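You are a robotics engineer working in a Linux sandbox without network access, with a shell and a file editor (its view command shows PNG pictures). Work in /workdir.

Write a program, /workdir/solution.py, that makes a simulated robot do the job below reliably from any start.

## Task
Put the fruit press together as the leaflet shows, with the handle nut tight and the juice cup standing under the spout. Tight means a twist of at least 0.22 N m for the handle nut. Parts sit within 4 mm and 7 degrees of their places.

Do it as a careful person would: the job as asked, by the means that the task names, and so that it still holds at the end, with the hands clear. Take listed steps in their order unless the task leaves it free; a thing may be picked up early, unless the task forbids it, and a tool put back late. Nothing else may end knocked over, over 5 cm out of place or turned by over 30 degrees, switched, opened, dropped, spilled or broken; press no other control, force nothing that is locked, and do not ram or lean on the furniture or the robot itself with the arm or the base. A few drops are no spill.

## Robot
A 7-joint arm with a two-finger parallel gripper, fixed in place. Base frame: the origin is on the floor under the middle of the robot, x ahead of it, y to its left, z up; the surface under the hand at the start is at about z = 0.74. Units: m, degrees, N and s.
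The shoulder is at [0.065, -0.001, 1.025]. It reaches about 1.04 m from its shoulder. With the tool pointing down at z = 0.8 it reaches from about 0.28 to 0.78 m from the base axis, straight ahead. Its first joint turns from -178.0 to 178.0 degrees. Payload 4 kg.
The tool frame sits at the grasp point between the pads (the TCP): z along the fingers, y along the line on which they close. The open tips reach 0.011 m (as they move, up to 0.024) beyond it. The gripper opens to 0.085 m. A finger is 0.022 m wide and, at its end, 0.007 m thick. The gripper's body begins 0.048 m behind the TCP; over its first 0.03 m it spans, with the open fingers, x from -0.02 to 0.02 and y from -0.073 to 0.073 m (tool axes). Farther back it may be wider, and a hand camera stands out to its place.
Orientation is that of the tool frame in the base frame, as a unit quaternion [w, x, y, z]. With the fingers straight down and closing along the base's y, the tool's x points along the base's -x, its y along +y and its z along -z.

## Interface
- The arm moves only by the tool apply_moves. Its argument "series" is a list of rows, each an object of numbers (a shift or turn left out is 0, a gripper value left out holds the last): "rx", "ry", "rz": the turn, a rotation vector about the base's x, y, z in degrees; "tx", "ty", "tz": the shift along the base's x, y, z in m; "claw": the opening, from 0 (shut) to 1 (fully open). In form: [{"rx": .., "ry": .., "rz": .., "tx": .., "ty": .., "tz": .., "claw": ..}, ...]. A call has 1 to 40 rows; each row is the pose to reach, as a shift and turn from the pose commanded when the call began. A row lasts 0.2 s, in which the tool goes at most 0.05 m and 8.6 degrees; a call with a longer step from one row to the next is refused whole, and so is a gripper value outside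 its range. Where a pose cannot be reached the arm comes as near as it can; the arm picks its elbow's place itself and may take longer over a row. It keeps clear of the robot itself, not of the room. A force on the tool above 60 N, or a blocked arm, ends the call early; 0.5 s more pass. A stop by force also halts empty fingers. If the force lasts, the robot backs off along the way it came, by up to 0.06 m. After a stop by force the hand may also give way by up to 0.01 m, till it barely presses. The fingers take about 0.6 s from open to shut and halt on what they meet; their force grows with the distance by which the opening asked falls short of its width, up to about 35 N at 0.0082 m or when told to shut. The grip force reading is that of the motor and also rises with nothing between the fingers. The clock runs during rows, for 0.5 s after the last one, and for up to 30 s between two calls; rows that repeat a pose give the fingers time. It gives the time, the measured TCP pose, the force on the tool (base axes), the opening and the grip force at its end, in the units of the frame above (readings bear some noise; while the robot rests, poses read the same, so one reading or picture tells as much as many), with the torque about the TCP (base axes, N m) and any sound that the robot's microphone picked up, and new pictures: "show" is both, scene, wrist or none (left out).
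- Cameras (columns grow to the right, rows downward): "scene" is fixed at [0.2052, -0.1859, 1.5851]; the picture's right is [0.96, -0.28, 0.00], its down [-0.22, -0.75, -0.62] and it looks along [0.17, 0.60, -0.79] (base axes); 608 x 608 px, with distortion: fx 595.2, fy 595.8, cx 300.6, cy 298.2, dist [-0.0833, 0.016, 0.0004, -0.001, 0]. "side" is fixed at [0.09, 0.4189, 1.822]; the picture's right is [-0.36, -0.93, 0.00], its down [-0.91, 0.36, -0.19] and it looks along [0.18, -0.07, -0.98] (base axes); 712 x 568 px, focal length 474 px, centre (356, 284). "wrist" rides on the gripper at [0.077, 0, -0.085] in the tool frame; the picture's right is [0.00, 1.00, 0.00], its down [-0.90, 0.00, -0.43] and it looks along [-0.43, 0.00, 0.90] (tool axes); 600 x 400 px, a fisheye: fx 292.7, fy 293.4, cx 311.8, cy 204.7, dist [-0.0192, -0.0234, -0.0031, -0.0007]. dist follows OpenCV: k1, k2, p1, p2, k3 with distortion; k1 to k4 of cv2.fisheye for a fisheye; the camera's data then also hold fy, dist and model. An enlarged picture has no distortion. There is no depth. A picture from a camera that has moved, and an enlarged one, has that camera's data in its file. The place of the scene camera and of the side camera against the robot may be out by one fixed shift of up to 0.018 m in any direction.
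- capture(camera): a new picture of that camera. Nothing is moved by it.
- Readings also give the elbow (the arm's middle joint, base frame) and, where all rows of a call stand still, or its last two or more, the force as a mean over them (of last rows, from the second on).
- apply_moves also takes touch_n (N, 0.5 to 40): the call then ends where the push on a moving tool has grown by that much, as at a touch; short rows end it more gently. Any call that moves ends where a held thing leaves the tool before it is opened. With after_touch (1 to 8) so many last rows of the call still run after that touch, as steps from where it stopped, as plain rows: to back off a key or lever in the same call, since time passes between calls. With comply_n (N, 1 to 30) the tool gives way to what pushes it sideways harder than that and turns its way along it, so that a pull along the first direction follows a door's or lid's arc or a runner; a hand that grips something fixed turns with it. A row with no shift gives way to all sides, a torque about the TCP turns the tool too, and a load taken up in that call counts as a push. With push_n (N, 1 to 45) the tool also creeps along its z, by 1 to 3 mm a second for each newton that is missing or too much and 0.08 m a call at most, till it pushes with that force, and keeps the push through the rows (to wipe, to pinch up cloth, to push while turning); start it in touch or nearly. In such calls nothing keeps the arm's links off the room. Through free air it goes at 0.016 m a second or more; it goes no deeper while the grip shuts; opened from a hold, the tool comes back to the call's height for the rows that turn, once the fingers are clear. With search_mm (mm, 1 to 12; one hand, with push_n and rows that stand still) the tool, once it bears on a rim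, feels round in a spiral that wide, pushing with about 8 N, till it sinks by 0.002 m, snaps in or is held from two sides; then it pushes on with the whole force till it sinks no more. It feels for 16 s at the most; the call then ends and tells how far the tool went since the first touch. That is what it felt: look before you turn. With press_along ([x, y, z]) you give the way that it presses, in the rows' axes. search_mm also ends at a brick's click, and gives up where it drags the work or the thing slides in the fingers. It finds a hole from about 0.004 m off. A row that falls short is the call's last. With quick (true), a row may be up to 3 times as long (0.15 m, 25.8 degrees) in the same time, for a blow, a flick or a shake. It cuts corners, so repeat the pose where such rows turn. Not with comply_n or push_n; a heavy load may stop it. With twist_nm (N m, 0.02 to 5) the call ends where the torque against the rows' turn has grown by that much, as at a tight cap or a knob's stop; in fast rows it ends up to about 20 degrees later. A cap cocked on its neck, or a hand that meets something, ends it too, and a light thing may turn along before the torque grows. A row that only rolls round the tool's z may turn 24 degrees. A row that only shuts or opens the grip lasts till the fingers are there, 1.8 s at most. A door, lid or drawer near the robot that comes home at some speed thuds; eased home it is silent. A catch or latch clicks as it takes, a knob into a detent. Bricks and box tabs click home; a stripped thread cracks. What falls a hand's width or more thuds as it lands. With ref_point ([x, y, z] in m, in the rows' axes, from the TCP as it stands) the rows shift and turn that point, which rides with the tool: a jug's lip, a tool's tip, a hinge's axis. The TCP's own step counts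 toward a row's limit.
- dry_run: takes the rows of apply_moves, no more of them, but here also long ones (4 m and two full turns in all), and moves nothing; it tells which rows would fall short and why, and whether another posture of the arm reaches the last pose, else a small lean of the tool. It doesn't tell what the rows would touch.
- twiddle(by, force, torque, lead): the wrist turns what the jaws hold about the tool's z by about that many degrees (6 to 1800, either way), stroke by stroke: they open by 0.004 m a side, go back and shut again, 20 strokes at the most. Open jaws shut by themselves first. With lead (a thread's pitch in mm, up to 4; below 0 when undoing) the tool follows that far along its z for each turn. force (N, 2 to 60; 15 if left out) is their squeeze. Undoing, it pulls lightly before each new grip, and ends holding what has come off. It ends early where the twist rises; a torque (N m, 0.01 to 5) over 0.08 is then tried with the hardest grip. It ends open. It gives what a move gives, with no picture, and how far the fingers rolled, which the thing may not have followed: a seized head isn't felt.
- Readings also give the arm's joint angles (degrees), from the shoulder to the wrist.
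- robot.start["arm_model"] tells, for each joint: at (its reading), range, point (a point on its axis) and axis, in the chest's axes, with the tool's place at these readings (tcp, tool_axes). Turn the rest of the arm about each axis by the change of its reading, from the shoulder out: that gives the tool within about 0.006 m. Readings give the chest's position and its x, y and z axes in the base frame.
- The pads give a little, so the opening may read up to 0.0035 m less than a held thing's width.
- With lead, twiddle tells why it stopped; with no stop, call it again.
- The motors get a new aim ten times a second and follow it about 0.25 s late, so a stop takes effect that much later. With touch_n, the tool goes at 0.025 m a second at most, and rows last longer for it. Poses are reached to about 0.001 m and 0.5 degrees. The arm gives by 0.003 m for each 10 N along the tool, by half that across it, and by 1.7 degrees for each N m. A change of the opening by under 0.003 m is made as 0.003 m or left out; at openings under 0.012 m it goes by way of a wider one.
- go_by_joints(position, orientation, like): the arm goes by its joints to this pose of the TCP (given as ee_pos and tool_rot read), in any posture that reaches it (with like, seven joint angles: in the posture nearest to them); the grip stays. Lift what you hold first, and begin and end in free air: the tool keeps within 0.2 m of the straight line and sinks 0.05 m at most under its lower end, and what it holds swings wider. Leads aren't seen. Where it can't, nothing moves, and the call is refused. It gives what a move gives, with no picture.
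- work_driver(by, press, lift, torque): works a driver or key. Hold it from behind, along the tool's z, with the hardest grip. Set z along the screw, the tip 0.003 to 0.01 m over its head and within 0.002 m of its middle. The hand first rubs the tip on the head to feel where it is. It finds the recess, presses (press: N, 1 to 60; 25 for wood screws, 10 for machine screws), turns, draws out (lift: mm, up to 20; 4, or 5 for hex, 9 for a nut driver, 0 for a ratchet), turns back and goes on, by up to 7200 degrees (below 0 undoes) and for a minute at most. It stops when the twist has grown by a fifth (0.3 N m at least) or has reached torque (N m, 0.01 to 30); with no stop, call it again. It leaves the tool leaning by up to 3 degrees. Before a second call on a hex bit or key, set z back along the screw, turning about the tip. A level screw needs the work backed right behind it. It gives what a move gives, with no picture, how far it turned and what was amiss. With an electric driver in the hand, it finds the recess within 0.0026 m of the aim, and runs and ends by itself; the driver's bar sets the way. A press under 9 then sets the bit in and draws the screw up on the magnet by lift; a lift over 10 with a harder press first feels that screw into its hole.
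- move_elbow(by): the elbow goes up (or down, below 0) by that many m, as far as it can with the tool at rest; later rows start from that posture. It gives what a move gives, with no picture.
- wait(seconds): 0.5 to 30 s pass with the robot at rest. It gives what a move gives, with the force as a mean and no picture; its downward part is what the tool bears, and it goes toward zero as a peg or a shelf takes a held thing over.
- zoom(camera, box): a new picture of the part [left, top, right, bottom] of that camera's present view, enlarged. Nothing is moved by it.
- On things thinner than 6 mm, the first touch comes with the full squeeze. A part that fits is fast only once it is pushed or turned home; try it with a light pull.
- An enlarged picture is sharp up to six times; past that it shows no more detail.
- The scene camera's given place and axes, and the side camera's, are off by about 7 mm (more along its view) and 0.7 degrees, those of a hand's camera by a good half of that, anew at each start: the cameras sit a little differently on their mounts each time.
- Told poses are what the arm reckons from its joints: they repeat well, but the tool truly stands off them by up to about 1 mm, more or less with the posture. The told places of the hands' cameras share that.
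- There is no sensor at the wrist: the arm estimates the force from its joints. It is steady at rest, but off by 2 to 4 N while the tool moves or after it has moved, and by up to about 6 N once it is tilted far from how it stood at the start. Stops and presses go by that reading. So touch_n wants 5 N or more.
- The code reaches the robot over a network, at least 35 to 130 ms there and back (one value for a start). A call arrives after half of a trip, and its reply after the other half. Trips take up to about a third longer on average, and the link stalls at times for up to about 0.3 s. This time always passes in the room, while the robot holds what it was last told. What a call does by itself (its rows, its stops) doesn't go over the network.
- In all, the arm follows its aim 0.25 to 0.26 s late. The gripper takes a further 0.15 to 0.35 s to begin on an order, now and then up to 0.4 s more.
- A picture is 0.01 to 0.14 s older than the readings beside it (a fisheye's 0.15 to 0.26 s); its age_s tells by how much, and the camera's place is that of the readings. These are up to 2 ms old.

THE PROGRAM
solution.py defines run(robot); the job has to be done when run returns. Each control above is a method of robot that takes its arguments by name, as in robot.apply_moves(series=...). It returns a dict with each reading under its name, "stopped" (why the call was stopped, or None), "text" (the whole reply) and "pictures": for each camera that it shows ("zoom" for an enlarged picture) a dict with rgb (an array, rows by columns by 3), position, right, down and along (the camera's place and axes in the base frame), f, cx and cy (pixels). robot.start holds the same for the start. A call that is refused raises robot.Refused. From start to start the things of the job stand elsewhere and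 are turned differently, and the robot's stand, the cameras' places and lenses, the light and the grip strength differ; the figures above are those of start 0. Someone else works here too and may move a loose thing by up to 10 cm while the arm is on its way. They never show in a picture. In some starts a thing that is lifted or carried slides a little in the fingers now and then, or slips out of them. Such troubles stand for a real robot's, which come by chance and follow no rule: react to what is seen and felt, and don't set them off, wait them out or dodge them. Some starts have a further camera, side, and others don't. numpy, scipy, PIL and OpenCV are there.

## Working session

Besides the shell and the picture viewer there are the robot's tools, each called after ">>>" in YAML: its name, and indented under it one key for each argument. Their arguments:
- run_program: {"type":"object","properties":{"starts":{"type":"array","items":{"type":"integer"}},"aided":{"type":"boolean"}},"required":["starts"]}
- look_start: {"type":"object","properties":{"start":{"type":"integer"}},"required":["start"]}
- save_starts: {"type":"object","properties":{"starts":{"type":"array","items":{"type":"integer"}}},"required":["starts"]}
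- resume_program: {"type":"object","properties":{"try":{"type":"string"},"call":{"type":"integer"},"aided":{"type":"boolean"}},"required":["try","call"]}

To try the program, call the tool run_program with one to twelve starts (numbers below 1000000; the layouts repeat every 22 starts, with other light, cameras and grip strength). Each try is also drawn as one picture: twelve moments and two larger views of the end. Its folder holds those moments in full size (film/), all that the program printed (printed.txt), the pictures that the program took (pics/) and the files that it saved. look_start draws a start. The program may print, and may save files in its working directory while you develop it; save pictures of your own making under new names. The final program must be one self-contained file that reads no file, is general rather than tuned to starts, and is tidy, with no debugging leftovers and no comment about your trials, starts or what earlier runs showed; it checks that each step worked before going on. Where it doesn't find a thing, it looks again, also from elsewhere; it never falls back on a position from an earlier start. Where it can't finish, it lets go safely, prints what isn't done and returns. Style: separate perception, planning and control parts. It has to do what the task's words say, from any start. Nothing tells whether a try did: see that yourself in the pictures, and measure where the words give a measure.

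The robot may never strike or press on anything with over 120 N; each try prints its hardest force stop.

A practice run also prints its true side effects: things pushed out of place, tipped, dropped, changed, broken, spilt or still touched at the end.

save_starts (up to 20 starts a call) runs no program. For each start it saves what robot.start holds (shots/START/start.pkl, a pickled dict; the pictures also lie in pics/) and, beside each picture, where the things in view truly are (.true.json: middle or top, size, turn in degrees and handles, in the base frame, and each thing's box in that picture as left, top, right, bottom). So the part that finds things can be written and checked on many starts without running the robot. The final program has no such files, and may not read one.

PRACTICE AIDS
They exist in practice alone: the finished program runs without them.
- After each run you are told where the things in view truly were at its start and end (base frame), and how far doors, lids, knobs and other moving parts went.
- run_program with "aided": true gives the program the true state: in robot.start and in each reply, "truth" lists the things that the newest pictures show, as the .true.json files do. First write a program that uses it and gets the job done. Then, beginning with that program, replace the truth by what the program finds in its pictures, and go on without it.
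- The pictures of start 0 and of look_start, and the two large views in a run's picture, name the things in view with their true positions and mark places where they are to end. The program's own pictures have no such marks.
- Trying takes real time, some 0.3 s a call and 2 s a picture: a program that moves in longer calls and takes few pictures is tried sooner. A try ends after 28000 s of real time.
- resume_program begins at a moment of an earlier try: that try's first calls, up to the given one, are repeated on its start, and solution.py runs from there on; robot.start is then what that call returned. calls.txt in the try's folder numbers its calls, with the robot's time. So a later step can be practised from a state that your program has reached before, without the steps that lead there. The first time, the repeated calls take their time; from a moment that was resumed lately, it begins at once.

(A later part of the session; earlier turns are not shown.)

```bash
cd /workdir; wc -l src/*.py; cat build.sh exp.sh; cat src/a_geometry.py src/b_models.py
```

```text
  249 src/a_geometry.py
  155 src/b_models.py
  297 src/c_vision.py
  179 src/d_find.py
   83 src/e_reach.py
  220 src/f_plan.py
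   81 src/g_arm.py
  473 src/h_task.py
  106 src/z_debug.py
 1843 total
#!/bin/bash
# build.sh [final | resume-state-file]
cd /workdir
if [ "$1" = final ]; then cat src/[a-y]_*.py > solution.py
else cat src/[a-z]_*.py > solution.py
  [ -n "$1" ] && sed -i "s#^RESUME = None#RESUME = '$1'#" solution.py
fi
python3 -m py_compile solution.py && wc -l solution.py
#!/bin/bash
# exp.sh state.pkl experiment.py : dev build whose run() is the experiment
cd /workdir; ./build.sh "$1" >/dev/null; cat "$2" >> solution.py; python3 -m py_compile solution.py && echo ok
"""Assemble the fruit press with one arm and a parallel gripper.

The file has five parts: geometry, models of the parts and of the hand, perception,
planning, and control. Lengths are in metres and angles in degrees; poses are 4 x 4
matrices in the robot's base frame unless their name says otherwise.
"""
from contextlib import suppress
from dataclasses import dataclass, field, replace
from functools import cached_property, lru_cache
from itertools import product

import cv2
import numpy as np
from scipy.spatial import ConvexHull
from scipy.spatial.transform import Rotation

MM = 0.001
UP = np.array([0.0, 0.0, 1.0])


# ======================================================================================
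# Geometry
# ======================================================================================

def frame(rotation, position):
    pose = np.eye(4)
    pose[:3, :3], pose[:3, 3] = rotation, position
    return pose


def shift(x=0.0, y=0.0, z=0.0):
    return frame(np.eye(3), (x, y, z))


def turn(axis, degrees):
    vector = np.radians(degrees) * np.eye(3)["xyz".index(axis)]
    return frame(cv2.Rodrigues(vector)[0], 0.0)


def inverse(pose):
    return frame(pose[:3, :3].T, -pose[:3, :3].T @ pose[:3, 3])


def rigid(pose):
    """The pose freed of rounding errors."""
    return frame(Rotation.from_matrix(pose[:3, :3]).as_matrix(), pose[:3, 3])


def moved(pose, points):
    return points @ pose[:3, :3].T + pose[:3, 3]


def raised(pose, height):
    return shift(z=height) @ pose


def nudged(pose, change, pivot=np.zeros(3)):
    """The pose shifted and turned (radians) along its own axes, about a point of its own."""
    rotation = cv2.Rodrigues(np.asarray(change[3:], float))[0]
    return pose @ frame(rotation, change[:3] + pivot - rotation @ pivot)


def unit(vectors):
    return vectors / (np.linalg.norm(vectors, axis=-1, keepdims=True) + 1e-12)


def wrapped(degrees, period=360.0):
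    return (degrees + period / 2) % period - period / 2


def bearing(vector):
    return np.degrees(np.arctan2(vector[1], vector[0]))


def compass(degrees):
    return np.array([np.cos(np.radians(degrees)), np.sin(np.radians(degrees)), 0.0])


def angle_between(a, b):
    return np.degrees(np.arccos(np.clip(unit(a) @ unit(b), -1.0, 1.0)))


def rotation_between(a, b):
    """Rotation vector in degrees, along the base's axes, that turns pose a into pose b."""
    return Rotation.from_matrix(b[:3, :3] @ a[:3, :3].T).as_rotvec(degrees=True)


def distance(a, b):
    return np.linalg.norm(a[:3, 3] - b[:3, 3])


def blend(a, b, share):
    rotation = cv2.Rodrigues(np.radians(rotation_between(a, b)) * share)[0]
    return frame(rotation @ a[:3, :3], a[:3, 3] + share * (b[:3, 3] - a[:3, 3]))


def pointing_down(azimuth, lean):
    """Tool pose with the camera side toward the azimuth and the tips leaning that way."""
    return turn("z", azimuth) @ turn("x", 180.0) @ turn("y", lean)


def tilt_to(direction):
    """The smallest turn that takes straight down into the direction."""
    axis = unit(np.cross(-UP, direction))
    return frame(cv2.Rodrigues(axis * np.radians(angle_between(-UP, direction)))[0], 0.0)


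def heading(tool):
    """The azimuth of the tool's camera side once its lean is taken out."""
    return bearing((inverse(tilt_to(tool[:3, 2])) @ tool)[:3, 0])


def levelled(pose, height):
    """The pose set upright at the given height."""
    return shift(*pose[:2, 3], height) @ turn("z", bearing(pose[:3, 0]))


def tilt(pose):
    return angle_between(pose[:3, 2], UP)


def steps(low, high, spacing):
    return np.linspace(low, high, max(int(np.ceil((high - low) / spacing)), 1) + 1)


def straight(start, goal, stride=35 * MM, swing=7.0):
    """Poses in even steps along the straight way from start (left out) to goal."""
    count = int(max(distance(start, goal) / stride, np.linalg.norm(rotation_between(start, goal)) / swing)) + 1
    return [blend(start, goal, (index + 1) / count) for index in range(count)]


def slab_crossing(start, way, half):
    """Interval of t in which start + t * way lies within +-half."""
    way = np.where(np.abs(way) < 1e-9, 1e-9, way)
    a, b = (-half - start) / way, (half - start) / way
    return np.minimum(a, b), np.maximum(a, b)


def circle_crossing(start, way, radius):
    """Interval of t in which start + t * way lies within the radius round the z axis."""
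    a = (way[:, :2] ** 2).sum(1) + 1e-12
    b = (start[:, :2] * way[:, :2]).sum(1) / a
    root = np.sqrt(np.maximum(b * b - ((start[:, :2] ** 2).sum(1) - radius ** 2) / a, 0.0))
    return -b - root, -b + root


@dataclass
class Box:
    pose: np.ndarray
    half: np.ndarray

    def at(self, pose):
        return Box(pose @ self.pose, self.half)

    def cuts(self, points, eye, margin):
        start = moved(inverse(self.pose), points)
        way = moved(inverse(self.pose), eye) - start
        enter, leave = slab_crossing(start, way, self.half + margin)
        return np.minimum(leave.min(1), 1.0) > np.maximum(enter.max(1), 0.0)

    @cached_property
    def corners(self):
        return self.surface(np.inf)

    def surface(self, spacing):
        grid = np.stack(np.meshgrid(*[steps(-h, h, spacing) for h in self.half]), -1).reshape(-1, 3)
        return moved(self.pose, grid[(np.abs(grid) > self.half - 1e-9).any(1)])


@dataclass
class Tube:
    pose: np.ndarray
    inner: float
    outer: float
    half: float

    def at(self, pose):
        return Tube(pose @ self.pose, self.inner, self.outer, self.half)

    def cuts(self, points, eye, margin):
        start = moved(inverse(self.pose), points)
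        way = moved(inverse(self.pose), eye) - start
        low, high = slab_crossing(start[:, 2], way[:, 2], self.half + margin)
        enter, leave = circle_crossing(start, way, self.outer + margin)
        enter = np.maximum(np.maximum(enter, low), 0.0)
        leave = np.minimum(np.minimum(leave, high), 1.0)
        hole_in, hole_out = circle_crossing(start, way, max(self.inner - margin, 0.0))
        return (leave > enter) & ((enter < hole_in) | (leave > hole_out))

    def surface(self, spacing):
        rims = {(r, z) for r in steps(self.inner, self.outer, spacing) for z in (-self.half, self.half)}
        rims |= {(r, z) for r in (self.inner, self.outer) for z in steps(-self.half, self.half, spacing)}
        points = []
        for radius, z in sorted(rims):
            angles = steps(0.0, 2 * np.pi, spacing / max(radius, spacing))[1:]
            points.append(np.c_[radius * np.cos(angles), radius * np.sin(angles), np.full(len(angles), z)])
        return moved(self.pose, np.vstack(points))


def box(x, y, z):
    """A box from its ranges in mm."""
    ranges = np.array([x, y, z], float) * MM
    return Box(shift(*ranges.mean(1)), np.abs(ranges[:, 1] - ranges[:, 0]) / 2)


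def tube(inner, outer, low, high, x=0.0, y=0.0):
    """An upright tube from its measures in mm."""
    return Tube(shift(x * MM, y * MM, (low + high) / 2 * MM), inner * MM, outer * MM, (high - low) / 2 * MM)


def rim(radius, z, count, x=0.0, y=0.0):
    """Points (columns 0-2) and tangents (columns 3-5) of a level circle given in mm."""
    angles = np.linspace(0.0, 2 * np.pi, count, endpoint=False)
    cos, sin = np.cos(angles), np.sin(angles)
    return np.c_[(x + radius * cos) * MM, (y + radius * sin) * MM, np.full(count, z * MM), -sin, cos, 0 * cos]


def line(start, end, count):
    """Points and tangents of a straight edge given in mm."""
    start, end = np.array(start, float) * MM, np.array(end, float) * MM
    shares = (np.arange(count)[:, None] + 0.7) / (count + 0.4)
    return np.c_[start + shares * (end - start), np.tile(unit(end - start), (count, 1))]


def rectangle(x, y, z, along_x, along_y):
    return np.vstack([line((x[0], side, z), (x[1], side, z), along_x) for side in y]
                     + [line((side, y[0], z), (side, y[1], z), along_y) for side in x])


def moved_edges(pose, edges):
    return np.c_[moved(pose, edges[:, :3]), edges[:, 3:] @ pose[:3, :3].T]


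def rod_outline(start, end, radius, count, eye):
    """The two edges of a round rod (in mm) as seen from the eye."""
    axis = line(start, end, count)
    toward = eye - axis[:, :3]
    toward -= (toward * axis[:, 3:]).sum(1, keepdims=True) * axis[:, 3:]
    sine = np.minimum(radius * MM / (np.linalg.norm(toward, axis=1, keepdims=True) + 1e-9), 1.0)
    ahead, aside = unit(toward) * sine, np.cross(axis[:, 3:], unit(toward)) * np.sqrt(1 - sine ** 2)
    return np.vstack([np.c_[axis[:, :3] + radius * MM * (ahead + side * aside), axis[:, 3:]] for side in (1, -1)])


def ball_outline(centre, radius, count, eye):
    centre = np.array(centre, float) * MM
    toward = unit(eye - centre)
    aside = unit(np.cross(toward, np.eye(3)[np.argmin(np.abs(toward))]))
    return moved_edges(frame(np.c_[aside, np.cross(toward, aside), toward], centre), rim(radius, 0.0, count))


# ======================================================================================
# Models of the parts (in mm, the origin under each part's middle) and of the hand
# ======================================================================================

@dataclass(eq=False)
class Shape:
    name: str
    height: float
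    radius: float                               # of the room that its body takes on the table
    solids: list                                # what hides edges and what the hand must miss
    edges: list                                 # sharp edges
    rods: list = field(default_factory=list)    # round rods and balls, whose outline depends on the view
    balls: list = field(default_factory=list)
    period: float = 0.0                         # turn after which it looks the same; 0 if it is round
    tint: str = ""                              # the colour of its top, where that tells it apart

    @cached_property
    def pivot(self):
        return self.edges[0][:, :3].mean(0)

    @cached_property
    def cloud(self):
        return np.vstack([solid.surface(4 * MM) for solid in self.solids])

    @cached_property
    def hull(self):
        return self.cloud[ConvexHull(self.cloud).vertices]

    def outline(self, eye):
        return np.vstack(self.edges + [rod_outline(*rod, eye) for rod in self.rods]
                         + [ball_outline(*ball, eye) for ball in self.balls])


PAN_FLOOR, BOARD_TOP, SPINDLE_TOP, PIN_TOP = 72 * MM, 14 * MM, 198 * MM, 92.5 * MM
CUP_MARK = np.array([0.0, -132 * MM, BOARD_TOP])
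SLOT_RADIUS, SLOT_FLOOR, SLOT_COUNT = 52 * MM, 3 * MM, 10
MAT_THICKNESS = 8 * MM
HOOP_SKIRT = 14.3 * MM      # how far the hoop reaches down over the staves
THREAD_LEAD_IN = 5 * MM     # how far the nut slips over the spindle before the threads meet
THREAD_PITCH = 2 * MM

BASE = Shape(
    "press base", SPINDLE_TOP, 92 * MM,
    solids=[tube(88, 92, 72.3, 82.5), tube(0, 90, 70, 72), tube(0, 7, 72, 196), tube(0, 4, 72, 91, x=76),
            tube(0, 4, 72, 91, x=-76), box((-4.5, 4.5), (-120, -92), (62, 78)),
            box((-100, 100), (-168, 100), (10, 14))],
    edges=[rim(92, 82.3, 100), rim(88, 82.5, 60), rim(92, 72.5, 60), rim(5, 198, 16), rim(7, 196, 16),
           rim(2.5, 92.6, 8, x=76), rim(2.5, 92.6, 8, x=-76), rim(4, 91, 12, x=76), rim(4, 91, 12, x=-76),
           rim(28, 14.2, 30, y=-132), rim(31, 14.2, 30, y=-132)],
    rods=[((0, 0, 110), (0, 0, 192), 7, 12), ((0, -95, 74), (0, -110, 72), 4.2, 6)],
    period=360.0)

RING = Shape(
    "socket ring", 16 * MM, 64 * MM,
    solids=[tube(43.5, 63.7, 0, 16), tube(4.9, 9.1, 0, 8, x=76), tube(4.9, 9.1, 0, 8, x=-76),
            box((63, 68), (-5, 5), (0, 8)), box((-68, -63), (-5, 5), (0, 8))],
    edges=[rim(63.7, 16, 70), rim(43.5, 16, 50)]
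    + [rim(radius, 7.8, 16, x=x) for radius in (4.9, 9.1) for x in (76, -76)]
    + [moved_edges(turn("z", 36 * k), rectangle((46.5, 57.5), (-12.5, 12.5), 16, 4, 6)) for k in range(SLOT_COUNT)],
    period=180.0)

HOOP = Shape(
    "top hoop", 17 * MM, 63 * MM,
    solids=[tube(47.7, 62.7, 14.3, 17), tube(60, 62.7, 0, 14.3)],
    edges=[rim(62.7, 16.8, 100), rim(47.7, 16.8, 100), rim(62.7, 0.3, 50)])

DISC = Shape(
    "drain disc", 24 * MM, 42 * MM,
    solids=[tube(8, 41.6, 0, 6), tube(8, 14, 6, 24)],
    edges=[rim(41.6, 5.9, 90), rim(14, 23.9, 40), rim(8, 23.9, 30)],
    tint="grey")

PLATE = Shape(
    "pressing plate", 28 * MM, 44 * MM,
    solids=[tube(8, 44.4, 0, 13), tube(8, 17, 13, 28)],
    edges=[rim(44.4, 13, 90), rim(8, 28, 36), rim(17, 28, 36), rim(44.4, 0.3, 50)],
    tint="warm")

STAVE = Shape(
    "stave", 75 * MM, 18 * MM,
    solids=[box((-12, 12), (-5, 5), (1.5, 73.5))],
    edges=[rectangle((-12, 12), (-5, 5), 73.5, 12, 6), rectangle((-10.5, 10.5), (-3.5, 3.5), 75, 8, 3),
           rectangle((-12, 12), (-5, 5), 1.5, 12, 8)]
    + [line((x, y, 2), (x, y, 73), 18) for x in (-12, 12) for y in (-5, 5)],
    period=180.0, tint="warm")

SPACER = Shape(
    "spacer block", 16 * MM, 23 * MM,
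    solids=[tube(8, 23.5, 1, 14.8), tube(9.5, 23.5, 0, 16)],
    edges=[rim(23.5, 15.8, 80), rim(8, 14.6, 30), rim(9.5, 15.9, 24), rim(23.5, 0.3, 50), rim(8, 1.3, 20)],
    tint="warm")

WASHER = Shape(
    "washer", 8 * MM, 21 * MM,
    solids=[tube(8, 20.9, 0.5, 7.3)],
    edges=[rim(20.9, 7.4, 80), rim(8, 7, 30), rim(20.9, 0.6, 50), rim(8, 1, 20)],
    tint="warm")

NUT = Shape(
    "handle nut", 27 * MM, 20 * MM,
    solids=[tube(0, 15.5, 0, 26.8), box((-41, 41), (-2.8, 2.8), (11.3, 17.3)),
            box((42.5, 53.5), (-5.5, 5.5), (9.3, 19.3)), box((-53.5, -42.5), (-5.5, 5.5), (9.3, 19.3))],
    edges=[rim(15.5, 26.8, 50), rim(15.5, 0.5, 30)],
    rods=[((17, 0, 14.3), (39, 0, 14.3), 4.3, 10), ((-17, 0, 14.3), (-39, 0, 14.3), 4.3, 10),
          ((0, 0, 2), (0, 0, 25), 15.5, 6)],
    balls=[((48, 0, 14.3), 8.35, 28), ((-48, 0, 14.3), 8.35, 28)],
    period=180.0, tint="red")

CUP = Shape(
    "juice cup", 43 * MM, 26 * MM,
    solids=[tube(23, 26, 38, 42.8), tube(23, 25, 20, 38), tube(0, 24, 0, 20)],
    edges=[rim(26, 42.8, 80), rim(22.9, 42.8, 80), rim(24, 0.3, 60)],
    tint="grey")

KIT = {RING: 1, DISC: 1, STAVE: SLOT_COUNT, HOOP: 1, PLATE: 1, SPACER: 3, WASHER: 1, NUT: 1, CUP: 1}
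STACK = PAN_FLOOR + np.cumsum([0.0] + [part.height for part in (DISC, PLATE, SPACER, SPACER, SPACER, WASHER)])
RACK = box((-28, 28), (-9, 9), (0, 16))                                 # the piece of the rack round one stave
LEAFLET = box((0, 4), (-210, 210), (0, 297)).at(turn("y", 30.0))        # leans back from its foot along x

OPEN_GAP = 85 * MM
PAD_HALF_WIDTH = 11 * MM
PALM_DEPTH = 48 * MM


def tip_reach(gap):
    """How far the finger tips stand beyond the TCP: the links swing forward as they close."""
    swing = 37 * MM - (OPEN_GAP - gap) / 2
    return np.sqrt((57.5 * MM) ** 2 - swing ** 2) - 33 * MM


def link(start, end, half_width):
    """A finger link between two pivots given as (y, z) in mm."""
    start, end = np.array(start) * MM, np.array(end) * MM
    pose = shift(0.0, *(start + end) / 2) @ turn("x", bearing(end - start))
    return Box(pose, np.array([half_width * MM, np.linalg.norm(end - start) / 2 + 5 * MM, 6.5 * MM]))


@lru_cache(maxsize=None)
def hand_boxes(gap_mm):
    """The gripper, its camera and the wrist as boxes in the tool frame; the pads come first."""
    inner, tip = gap_mm / 2, tip_reach(gap_mm * MM) / MM
    closed = 1 - gap_mm * MM / OPEN_GAP
    knuckle, heel = (64 - 6 * closed ** 2, -90 + 25 * closed), (inner + 25.5, tip - 52)
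    finger = [box((-11, 11), (inner, inner + 6.5), (tip - 37.5, tip)),
              box((-7.5, 7.5), (inner + 6.5, inner + 13), (tip - 40, tip - 6.5)),
              box((-14, 14), (inner + 1, inner + 27), (tip - 57, tip - 39)),
              link((12.7, -77), (inner + 7.5, tip - 45.5), 19.5), link(heel, knuckle, 14),
              link((31, -84), knuckle, 5)]
    body = [box((-15, 15), (-27, 27), (-66, -48)), box((-15, 15), (-42, 42), (-102, -66)),
            box((-38, 38), (-38, 38), (-165, -101)), box((-54, -30), (-14, 14), (-124, -83)),
            box((38, 70), (-7, 7), (-127, -102)), box((35, 79), (-48, 48), (-172, -135)),
            box((-46, 46), (-46, 46), (-355, -165)), box((66, 100), (-14, 14), (-118, -83))]
    return [side for part in finger for side in (part, part.at(turn("z", 180.0)))] + body
```

```bash
cd /workdir; cat src/c_vision.py
```

```text
# ======================================================================================
# Perception: pictures, and fitting the models' edges to them
# ======================================================================================

def camera_pose(picture):
    axes = np.array([picture["right"], picture["down"], picture["along"]], float).T
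    return frame(Rotation.from_matrix(axes).as_matrix(), picture["position"])


class View:
    """An undistorted picture with the pose of its camera and of the hand in front of it."""

    def __init__(self, picture, mount=np.eye(4), tool=None, gap=OPEN_GAP):
        self.told, self.mount, self.tool, self.gap = camera_pose(picture), mount, tool, gap
        self.focal, self.centre = picture["f"], np.array([picture["cx"], picture["cy"]], float)
        lab = cv2.cvtColor(np.asarray(picture["rgb"], np.float32) / 255, cv2.COLOR_RGB2Lab)
        self.lab = cv2.GaussianBlur(lab, (0, 0), 0.9)
        self.size = np.array(lab.shape[1::-1])
        self._fields = {}

    @property
    def pose(self):
        return self.told @ self.mount

    @property
    def eye(self):
        return self.pose[:3, 3]

    @cached_property
    def hand(self):
        """The hand's boxes that can hide something from its own camera."""
        return [] if self.tool is None else [b.at(self.tool) for b in hand_boxes(round(self.gap / MM))[:-6]]

    def project(self, points, pose=None):
        local = moved(inverse(self.pose if pose is None else pose), points)
        return local[..., :2] / np.maximum(local[..., 2:], 1e-3) * self.focal + self.centre

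    def contains(self, pixels, border=4):
        return ((pixels > border) & (pixels < self.size - 1 - border)).all(-1)

    def on_level(self, pixel, z):
        way = self.pose[:3, :3] @ np.r_[(pixel - self.centre) / self.focal, 1.0]
        return self.eye + way * (z - self.eye[2]) / way[2]

    def pixel_size(self, point):
        return moved(inverse(self.pose), point)[2] / self.focal

    def sample(self, image, pixels, method=cv2.INTER_LINEAR):
        pixels = np.asarray(pixels, np.float32)
        return cv2.remap(image, pixels[..., 0], pixels[..., 1], method)

    def edge_normals(self, edges):
        pixels = self.project(edges[..., :3])
        along = unit(self.project(edges[..., :3] + 1e-4 * edges[..., 3:]) - pixels)
        return pixels, along[..., ::-1] * [-1.0, 1.0]

    @cached_property
    def _gradients(self):
        return [cv2.Sobel(self.lab, cv2.CV_32F, *order, ksize=3) / 8 for order in ((1, 0), (0, 1))]

    @cached_property
    def faint(self):
        """The contrast of an edge that stands just clear of the picture's grain."""
        dx, dy = self._gradients
        return max(3 * float(np.percentile(np.sqrt((dx ** 2 + dy ** 2).sum(2))[::3, ::3], 40)), 1.0)

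    def edge_field(self, blur):
        """Thinned edges as cosine and sine of twice their direction, spread over blur pixels."""
        if not self._fields:
            dx, dy = self._gradients
            cos, sin = (dx * dx - dy * dy).sum(2), 2 * (dx * dy).sum(2)
            power = np.hypot(cos, sin) + 1e-9
            angle = np.arctan2(sin, cos) / 2
            grid = np.stack(np.meshgrid(*map(np.arange, self.size)), -1)
            across = np.stack([np.cos(angle), np.sin(angle)], -1)
            ridge = (power >= self.sample(power, grid + across)) & (power > self.sample(power, grid - across))
            self._fields[0] = np.stack([cos, sin], -1) * (ridge / (power + (1.5 * self.faint) ** 2))[..., None]
        if blur not in self._fields:
            self._fields[blur] = cv2.GaussianBlur(self._fields[0], (0, 0), blur) * np.float32(2.2 * blur)
        return self._fields[blur]

    def find_edges(self, pixels, normals, reach):
        """For each pixel the offset along its normal to the likeliest edge, and that edge's weight."""
        offsets = np.arange(-reach - 1.5, reach + 1.6, 0.5)
        rays = pixels[:, None] + offsets[:, None] * normals[:, None]
        aside = (normals[:, ::-1] * [-1.0, 1.0])[:, None]
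        colours = sum(self.sample(self.lab, rays + k * aside, cv2.INTER_CUBIC) for k in (-2, 0, 2)) / 3
        slope = np.linalg.norm(colours[:, 2:] - colours[:, :-2], axis=2)
        before, here, after = slope[:, :-2], slope[:, 1:-1], slope[:, 2:]
        weight = here ** 2 / (here ** 2 + self.faint ** 2) * ((here > before) & (here >= after))
        best = (weight * here ** 0.25 * np.exp(-(offsets[2:-2] / reach) ** 2)).argmax(1)
        pick = np.arange(len(pixels)), best
        bend = np.minimum(before[pick] - 2 * here[pick] + after[pick], -1e-6)
        between = np.clip(0.5 * (before[pick] - after[pick]) / bend, -0.5, 0.5)
        return offsets[2:-2][best] + 0.5 * between, weight[pick]


@dataclass
class Fit:
    pose: np.ndarray
    support: float      # share of the edges in sight that the pictures bear out
    seen: float         # number of edge points in sight, for each picture


def spread(level=0.0, height=0.0, tilt=0.0, yaw=0.0):
    """Standard deviations of a pose along and about its own axes, from mm and degrees."""
    return np.r_[np.array([level, level, height]) * MM, np.radians([tilt, tilt, yaw])] + 1e-6


def visible_edges(shape, pose, view, blockers):
    """The shape's edge points, in its own frame, that the view can show."""
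    eye = moved(inverse(pose), view.eye)
    edges = shape.outline(eye)
    edges = edges[view.contains(view.project(moved(pose, edges[:, :3])))]
    points = moved(pose, edges[:, :3])
    hidden = np.zeros(len(edges), bool)
    for solid in shape.solids:
        hidden |= solid.cuts(edges[:, :3], eye, -0.4 * MM)
    for solid in view.hand + list(blockers):
        hidden |= solid.cuts(points, view.eye, 0.8 * MM)
    return edges[~hidden]


def agreement(view, edges, poses, blur):
    """How well the edges lie on the picture's, for each of many poses."""
    placed = np.einsum("hij,nkj->hnki", poses[:, :3, :3], edges.reshape(-1, 2, 3))
    placed[:, :, 0] += poses[:, None, :3, 3]
    pixels, normals = view.edge_normals(placed.reshape(len(poses), -1, 6))
    found = view.sample(view.edge_field(blur), pixels)
    x, y = normals[..., 0], normals[..., 1]
    return (found[..., 0] * (x * x - y * y) + found[..., 1] * 2 * x * y).sum(1)


def search(shape, guess, views, scatter, blockers, keep):
    """The few most promising poses round a guess, by a narrowing random search."""
    random = np.random.default_rng(0)
    sights = [(view, visible_edges(shape, guess, view, blockers)) for view in views]
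    sights = [(view, edges[::len(edges) // 160 + 1]) for view, edges in sights if len(edges)]
    if not sights:
        return [guess]
    stride = max(scatter[:3].max(), MM) / min(view.pixel_size(moved(guess, shape.pivot)) for view in views)
    elite = np.zeros((1, 6))
    for scale in (1.0, 0.4, 0.15, 0.06):
        changes = elite[np.arange(900) % len(elite)]
        changes[len(elite):] += random.normal(size=(900 - len(elite), 6)) * scatter * scale
        local = np.tile(np.eye(4), (len(changes), 1, 1))
        local[:, :3, :3] = Rotation.from_rotvec(changes[:, 3:]).as_matrix()
        local[:, :3, 3] = changes[:, :3] + shape.pivot - local[:, :3, :3] @ shape.pivot
        blur = 1.5 * 2 ** int(np.clip(round(np.log2(stride * scale / 4.5)), 0, 3))
        scores = sum(agreement(view, edges, guess @ local, blur) for view, edges in sights)
        order = list(np.argsort(-scores)[:200])
        chosen = []
        while order and len(chosen) < 24:
            chosen.append(order[0])
            apart = np.linalg.norm((changes[order] - changes[order[0]]) / scatter, axis=1)
            order = [index for index, gap in zip(order, apart) if gap > max(scale, 0.25)]
        elite = changes[chosen]
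    return [nudged(guess, change, shape.pivot) for change in elite[:keep]]


def match(shape, pose, view, blockers, reach):
    """The visible edge points with the picture's edges next to them: points, pixels, normals, weights."""
    edges = visible_edges(shape, pose, view, blockers)
    if not len(edges):
        return edges[:, :3], np.zeros((0, 2)), np.zeros((0, 2)), np.zeros(0)
    pixels, normals = view.edge_normals(moved_edges(pose, edges))
    offsets, weights = view.find_edges(pixels, normals, reach)
    return edges[:, :3], pixels + offsets[:, None] * normals, normals, weights


def misfit(view, matches, pose, camera=None):
    points, pixels, normals, _ = matches
    return ((view.project(moved(pose, points), camera) - pixels) * normals).sum(1)


def settle(residuals, weights, start, scatter, tolerance):
    """Robust least squares, with a prior that keeps the unknowns near zero."""
    values = start.copy()
    # Points on one edge err together, so all of them count as a few dozen measurements.
    trust = 40.0 / max(weights.sum(), 40.0) / 0.35 ** 2
    errors = residuals(values)
    slopes = np.array([(residuals(values + step) - errors) / 1e-5 for step in 1e-5 * np.eye(len(values))]).T
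    for _ in range(5):
        left = errors + slopes @ (values - start)
        weighted = slopes.T * (trust * weights / (1 + (left / tolerance) ** 2) ** 2)
        values -= np.linalg.solve(weighted @ slopes + np.diag(scatter ** -2.0), weighted @ left + values / scatter ** 2)
    return values


def assess(shape, pose, views, blockers=()):
    borne, seen = 0.0, 0
    for view in views:
        matches = match(shape, pose, view, blockers, 2.0)
        allowed = max(1.0, 0.3 * MM / view.pixel_size(moved(pose, shape.pivot)))
        borne += (matches[3] * np.exp(-(misfit(view, matches, pose) / allowed) ** 2)).sum()
        seen += len(matches[0])
    return Fit(pose, borne / max(seen, 25), seen / len(views))


def polish(shape, start, guess, views, scatter, blockers):
    """Pull the edges from the start pose onto those of the pictures; the guess is the prior."""
    local = inverse(guess) @ start
    change = np.r_[moved(local, shape.pivot) - shape.pivot, Rotation.from_matrix(local[:3, :3]).as_rotvec()]
    for reach in (5.0, 3.0, 2.0):
        found = [match(shape, nudged(guess, change, shape.pivot), view, blockers, reach) for view in views]

        def residuals(values):
            pose = nudged(guess, values, shape.pivot)
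            return np.concatenate([misfit(view, matches, pose) for view, matches in zip(views, found)])

        change = settle(residuals, np.concatenate([m[3] for m in found]), change, scatter, 0.6 * reach)
    return assess(shape, nudged(guess, change, shape.pivot), views, blockers)


def locate(shape, guess, views, scatter, blockers=(), tries=3):
    """The pose near the guess at which the shape's edges fit the pictures best."""
    if not shape.period:
        scatter = np.r_[scatter[:5], 1e-6]
    starts = search(shape, guess, views, scatter, blockers, tries)
    fit = max((polish(shape, start, guess, views, scatter, blockers) for start in starts), key=lambda fit: fit.support)
    if len(views) == 1:
        return fit
    # The arm stands a little off its readings, so the last view has the last word.
    return locate(shape, fit.pose, views[-1:], np.minimum(scatter, spread(0.7, 0.5, 0.3, 0.4)), blockers, tries=2)


def best_yaw(shape, pose, view, count=1):
    """The pose turned about its axis to where the shape agrees best with the picture."""
    edges = shape.outline(moved(inverse(pose), view.eye))
    poses = np.array([pose @ turn("z", yaw) for yaw in np.arange(0.0, shape.period, 1.5)])
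    scores = agreement(view, edges, poses, 1.5)
    peaks = np.flatnonzero((scores >= np.roll(scores, 1)) & (scores >= np.roll(scores, -1)))
    return list(poses[peaks[np.argsort(-scores[peaks])[:count]]])


def calibrate(views, poses):
    """The wrist camera's true seat and the base's pose, from the base as each view alone shows it."""
    guess, values = poses[0], np.zeros(12)
    scatter = np.r_[spread(20, 20, 0.15, 5), spread(6, 6, 0.6, 0.6)]
    mounts = [view.mount for view in views]
    for reach in (2.0, 3.0, 2.0, 2.0):
        found = [match(BASE, pose, view, (), reach) for view, pose in zip(views, poses)]

        def residuals(trial):
            pose, mount = nudged(guess, trial[:6]), nudged(np.eye(4), trial[6:])
            return np.concatenate([misfit(view, m, pose, view.told @ mount) for view, m in zip(views, found)])

        for tolerance in (30.0, 5.0, 1.5):
            values = settle(residuals, np.concatenate([m[3] for m in found]), values, scatter, tolerance)
        poses = [nudged(guess, values[:6])] * len(views)
        for view in views:
            view.mount = nudged(np.eye(4), values[6:])
    mount, support = views[0].mount, min(assess(BASE, poses[0], [view]).support for view in views)
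    for view, before in zip(views, mounts):
        view.mount = before
    return mount, Fit(poses[0], support, 0.0)


class TopView:
    """A picture redrawn as seen from straight above, for sliding a part's outline across it."""
    CELL, MARGIN = 1.25 * MM, 80

    def __init__(self, view, level):
        self.view = view
        self.middle = view.on_level(view.size / 2, level)
        self.count = int(min(view.size[0] * view.pixel_size(self.middle), 0.6) * 0.7 / self.CELL)
        line_of_cells = np.arange(-self.count - self.MARGIN, self.count + self.MARGIN + 1) * self.CELL
        self.grid = np.stack(np.meshgrid(line_of_cells, line_of_cells), -1) + self.middle[:2]
        self._layers = {}

    def layer(self, z):
        if z not in self._layers:
            pixels = self.view.project(np.dstack([self.grid, np.full(self.grid.shape[:2], z)]))
            self._layers[z] = cv2.split(self.view.sample(self.view.edge_field(2.0), pixels))
        return self._layers[z]

    def scores(self, edges):
        """Mean agreement of the edges (x and y from the part's middle, z as it is) at every cell."""
        _, normals = self.view.edge_normals(edges + np.r_[self.middle[:2], 0, 0, 0, 0])
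        side = 2 * self.count + 1
        total = np.zeros((side, side), np.float32)
        for point, (x, y) in zip(edges, normals):
            column, row = np.round(point[:2] / self.CELL).astype(int) + self.MARGIN
            for layer, factor in zip(self.layer(round(point[2], 3)), (x * x - y * y, 2 * x * y)):
                total = cv2.scaleAdd(layer[row:row + side, column:column + side], factor, total)
        return total / len(edges)

    def spot(self, edges, poses, count):
        """The best places for the edges when they lie in one of the given poses, shifted sideways."""
        stack = np.array([self.scores(moved_edges(pose, edges)) for pose in poses])
        best = stack.max(0)
        rows, columns = np.nonzero((best >= cv2.dilate(best, np.ones((13, 13)))) & (best > 0.12))
        order = np.argsort(-best[rows, columns])[:count]
        return [(best[r, c], shift(*self.grid[r + self.MARGIN, c + self.MARGIN]) @ poses[stack[:, r, c].argmax()])
                for r, c in zip(rows[order], columns[order])]
```

```bash
cd /workdir; cat src/d_find.py src/e_reach.py
```

```text
# ======================================================================================
# Perception: finding things, and keeping track of them
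# ======================================================================================

TABLE_GUESS = 0.74
CONVINCING = 0.45       # support above which a fit near an expected pose is believed

TINTS = {
    "": lambda light, a, b: True,
    "red": lambda light, a, b: (a > 16) & (a > 0.9 * b) & (b > 0),
    "warm": lambda light, a, b: (a > -0.08 * light) & (a < 0.8 * b) & (b > 4),
    "grey": lambda light, a, b: (np.abs(a) < 7) & (b < 11),
    "pale": lambda light, a, b: (light > 35) & (a > -0.09 * light) & (b < 0.12 * light),
}


def tinted(tint, lab):
    return TINTS[tint](*np.moveaxis(lab, -1, 0))


@dataclass(eq=False)
class Item:
    shape: Shape
    pose: np.ndarray
    quality: float = 1.0
    missed: list = field(default_factory=list)      # tool poses from which gripping it has failed

    @property
    def centre(self):
        return moved(self.pose, UP * self.shape.height / 2)

    @property
    def hull(self):
        return moved(self.pose, self.shape.hull)

    @property
    def solids(self):
        return [solid.at(self.pose) for solid in self.shape.solids]

    def overlaps(self, other):
        return np.linalg.norm(self.centre - other.centre) < 0.8 * (self.shape.radius + other.shape.radius)


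def red_pan(view, table):
    """Roughly where the press's red pan stands, or None if the view shows no such patch."""
    count, _, stats, middles = cv2.connectedComponentsWithStats(tinted("red", view.lab).astype(np.uint8))
    if count < 2:
        return None
    largest = stats[1:, cv2.CC_STAT_AREA].argmax() + 1
    point = view.on_level(middles[largest], table + PAN_FLOOR)
    return point if stats[largest, cv2.CC_STAT_AREA] * view.pixel_size(point) ** 2 > (60 * MM) ** 2 else None


def spot_base(view, table, mounted=()):
    """The best fit of the press base anywhere in the view; mounted are the solids on it, in its frame."""
    rims = np.vstack(BASE.edges[:2])[::2]
    guesses = [guess for _, pose in TopView(view, table + PAN_FLOOR).spot(rims, [shift(z=table)], 1)
               for guess in best_yaw(BASE, pose, view, 4)]
    fits = [locate(BASE, guess, [view], spread(3, 6, 0.3, 2), [solid.at(guess) for solid in mounted], tries=1)
            for guess in guesses]
    return max(fits, key=lambda fit: fit.support, default=Fit(np.eye(4), 0.0, 0.0))


def top_outline(shape, pose):
    """Some of the edges that show from straight above."""
    eye = moved(inverse(pose), pose[:3, 3] + UP)
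    edges = shape.outline(eye)
    points = moved(pose, edges[:, :3])
    shown = ~np.any([solid.cuts(edges[:, :3], eye, -0.4 * MM) for solid in shape.solids], axis=0)
    edges = edges[shown & (np.abs(edges[:, 3:] @ pose[2, :3]) < 0.5) & (points[:, 2] > pose[2, 3] + 3 * MM)]
    return edges[::len(edges) // 80 + 1]


def judge(shape, fit, view, level):
    """How credible a fit is: by its edges, by how much of it shows, by its colour and by its height."""
    pixels = view.project(moved(fit.pose, shape.pivot + 0.85 * (shape.edges[0][::3, :3] - shape.pivot)))
    colour = np.median(view.sample(view.lab, pixels[None])[0], axis=0)
    shown = min(fit.seen / (0.55 * len(shape.outline(UP))), 1.0)
    afloat = abs(moved(fit.pose, shape.hull)[:, 2].min() - level)
    return fit.support * shown * (1.0 if tinted(shape.tint, colour) else 0.6) * (1.0 if afloat < 14 * MM else 0.6)


def detect(view, shapes, level, blockers=()):
    """The parts of the given shapes that the view shows standing at about that level."""
    top, candidates, found = TopView(view, level + 0.02), [], []
    for shape in shapes:
        upright = shift(z=level)
        if shape is RING:
            edges, poses = np.vstack(shape.edges[:2])[::2], [upright]
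        else:
            edges = top_outline(shape, upright)
            poses = [upright @ turn("z", yaw) for yaw in np.arange(0.0, shape.period or 1.0, 9.0)]
        candidates += [(score, Item(shape, pose)) for score, pose in top.spot(edges, poses, 2 * KIT[shape] + 1)]
    for score, item in sorted(candidates, key=lambda pair: -pair[0]):
        shape = item.shape
        if score < 0.3 or any(item.overlaps(other) and other.quality > 0.78 for other in found):
            continue
        guess = best_yaw(shape, item.pose, view)[0] if shape is RING else item.pose
        scatter = spread(2, 2, 0.5, 5) if shape is STAVE else spread(2, 4, 5, 5)
        fit = locate(shape, guess, [view], scatter, blockers, tries=1)
        found.append(Item(shape, fit.pose, judge(shape, fit, view, level)))
    return [item for item in found if item.quality > 0.55]


def find_leaflet(views, guess):
    """The leaflet's solid, placed where it covers the most pale pixels; None if it isn't in the views."""
    across, along = np.meshgrid(np.linspace(-1.15, 1.15, 16), np.linspace(-1.2, 1.0, 14))
    points = moved(LEAFLET.pose, np.c_[0 * across.ravel(), across.ravel(), along.ravel()] * LEAFLET.half)
    signs = np.where(np.maximum(np.abs(across), np.abs(along)).ravel() <= 1.0, 1.0, -1.0)
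    masks = [cv2.blur(np.where(tinted("pale", view.lab), 1.0, -1.0).astype(np.float32), (15, 15)) for view in views]
    random, best, score = np.random.default_rng(0), guess, 0.0
    for scale in (1.0, 0.4, 0.15, 0.05):
        trials = [nudged(best, change) for change in random.normal(size=(400, 6)) * spread(100, 0, 0, 15) * scale]
        placed = np.array([moved(pose, points) for pose in trials])
        scores = sum(view.sample(mask, view.project(placed).clip(-9, 9999)) @ signs for view, mask in zip(views, masks))
        if scores.max() > score:
            best, score = trials[scores.argmax()], scores.max()
    return LEAFLET.at(best) if score > 0.2 * len(points) else None


class World:
    """What the robot believes about the table."""

    def __init__(self, base_pose):
        self.table = base_pose[2, 3]
        self.base = Item(BASE, levelled(base_pose, self.table))
        self.mounted, self.loose = [], []
        self.fixtures = []      # solids that are no parts: the leaflet and the rack
        self.vacated = []       # parts as they lay before they were picked up

    def anchor(self, shape):
        return next(item for item in [self.base] + self.mounted if item.shape is shape)

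    def move_press(self, anchor, pose):
        """One part of the press has been seen at this pose; the rest goes with it."""
        change = pose @ inverse(anchor.pose)
        for item in [self.base] + self.mounted:
            item.pose = rigid(change @ item.pose)

    def level_press(self):
        self.move_press(self.base, levelled(self.base.pose, self.table))

    def wanted(self, shape):
        return KIT[shape] - sum(item.shape is shape for item in self.mounted)

    def lacking(self):
        return [shape for shape in KIT if sum(item.shape is shape for item in self.loose) < self.wanted(shape)]

    def merge(self, found):
        """Take in sightings. Where they clash, or there are too many of a kind, the more credible stay."""
        candidates, self.loose = self.loose + found, []
        for item in sorted(candidates, key=lambda item: -item.quality):
            taken = any(item.overlaps(other) for other in self.loose) or any(
                np.linalg.norm(item.centre - other.centre) < 12 * MM for other in self.mounted)
            if not taken and item.shape in self.lacking():
                self.loose.append(item)

    def lose(self, item):
        """The part isn't where it was, so older sightings count for less than new ones."""
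        self.loose = [other for other in self.loose if other is not item]
        for other in self.loose:
            other.quality = min(other.quality, 0.55)

    def others(self, point, radius, without):
        items = [self.base] + self.mounted + self.loose
        return [item for item in items if item is not without
                and np.linalg.norm((item.centre - point)[:2]) < radius + 2 * item.shape.radius]

    def blockers(self, point, without=None):
        """The solids that may hide something at the point from a camera above."""
        return [solid for item in self.others(point, 0.1, without) for solid in item.solids]

    def cloud(self, point, without=None):
        """Points on everything that a hand working at the point might hit."""
        points = [moved(item.pose, item.shape.cloud) for item in self.others(point, 0.3, without)]
        points = np.vstack(points + [solid.surface(6 * MM) for solid in self.fixtures] + [np.zeros((0, 3))])
        return points[np.linalg.norm(points - point, axis=1) < 0.38]


# ======================================================================================
# Planning: where the arm can go
# ======================================================================================

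class Reach:
    """The arm with its elbow straight up, the posture in which all the work is done."""

    def __init__(self, start):
        model = start["arm_model"]
        chest = frame(np.array(start["chest axes"]).T, start["chest position"])
        joints, tcp = moved(chest, np.array(model["point"])), moved(chest, np.array(model["tcp"]))
        self.shoulder = np.r_[joints[0, :2], joints[1, 2]]
        self.upper, self.fore, self.hand = np.linalg.norm(np.diff([*joints[1::2], tcp], axis=0), axis=1)
        self.limits = np.array(model["range"])
        self.longest = self.upper + self.fore - 14 * MM

    def azimuth(self, point):
        return bearing(point - self.shoulder)

    def radius(self, point):
        return np.linalg.norm((point - self.shoulder)[:2])

    def point(self, azimuth, radius, z):
        return np.r_[(self.shoulder + radius * compass(azimuth))[:2], z]

    def wrist(self, tool):
        return tool[:3, 3] - self.hand * tool[:3, 2]

    def posture(self, tool):
        """The seven joint angles, with the elbow stretched out if the pose is too far."""
        arm = self.wrist(tool) - self.shoulder
        bend = np.arccos(np.clip((arm @ arm - self.upper ** 2 - self.fore ** 2) / (2 * self.upper * self.fore), -1, 1))
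        slack = np.arctan2(self.fore * np.sin(bend), self.upper + self.fore * np.cos(bend))
        lift, bend = angle_between(arm, UP) - np.degrees(slack), np.degrees(bend)
        hand = inverse(turn("z", bearing(arm)) @ turn("y", lift + bend)) @ tool
        return np.array([bearing(arm), lift, 0.0, bend, -bearing(hand[:2, 2]), angle_between(hand[:3, 2], UP),
                         wrapped(180.0 - bearing([-hand[2, 0], hand[2, 1]]))])

    def strain(self, tool):
        """About 0 for an easy pose, about 1 for one near the arm's limits, infinite beyond them."""
        angles = self.posture(tool)
        spare = self.longest - np.linalg.norm(self.wrist(tool) - self.shoulder)
        if spare < -MM or min((angles - self.limits[:, 0]).min(), (self.limits[:, 1] - angles).min()) < 6.0:
            return np.inf
        if max(abs(angles[4]) + 60.0, abs(angles[6])) > 150.0:
            return np.inf
        return max(1 - spare / (30 * MM), 0.0) ** 2 + (angles[6] / 150.0) ** 4 + (angles[5] / 100.0) ** 8

    def within(self, tool):
        """The pose drawn in toward the robot, at the same height, as far as the arm needs."""
        arm = self.wrist(tool) - self.shoulder
        excess = np.linalg.norm(arm[:2]) - np.sqrt(max(self.longest ** 2 - arm[2] ** 2, 0.01))
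        return shift(*(-max(excess, 0.0) * compass(bearing(arm)))) @ tool

    def arc(self, start, goal):
        """Poses round the robot from start to goal; the camera side never turns to face the robot."""
        def polar(pose):
            azimuth = self.azimuth(pose[:3, 3])
            yaw = heading(pose)
            return np.r_[azimuth, self.radius(pose[:3, 3]), pose[2, 3], wrapped(yaw - azimuth),
                         (turn("z", -yaw) @ pose)[:3, 2]]

        def pose_at(values):
            rotation = turn("z", values[0] + values[3]) @ tilt_to(values[4:]) @ pointing_down(0.0, 0.0)
            return self.within(frame(rotation[:3, :3], self.point(*values[:3])))

        corners = [start, *map(pose_at, np.linspace(polar(start), polar(goal), 121)[1:-1]), goal]
        effort = np.cumsum([max(distance(a, b) / (35 * MM), np.linalg.norm(rotation_between(a, b)) / 7.0)
                            for a, b in zip(corners, corners[1:])])
        marks = np.searchsorted(effort, steps(0.0, effort[-1], 0.8)[1:-1])
        corners = [start, *(corners[mark + 1] for mark in marks), goal]
        return corners[1:]


SIGHT_LEAN = 13.0       # lean at which the middle of the field above the fingers lies straight below


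def viewpoint(eye, point, azimuth, seat):
    """The tool pose that puts the wrist camera at the eye, looking at the point."""
    rotation = (tilt_to(point - eye) @ pointing_down(azimuth, SIGHT_LEAN))[:3, :3]
    return frame(rotation, eye - rotation @ seat[:3, 3])
```

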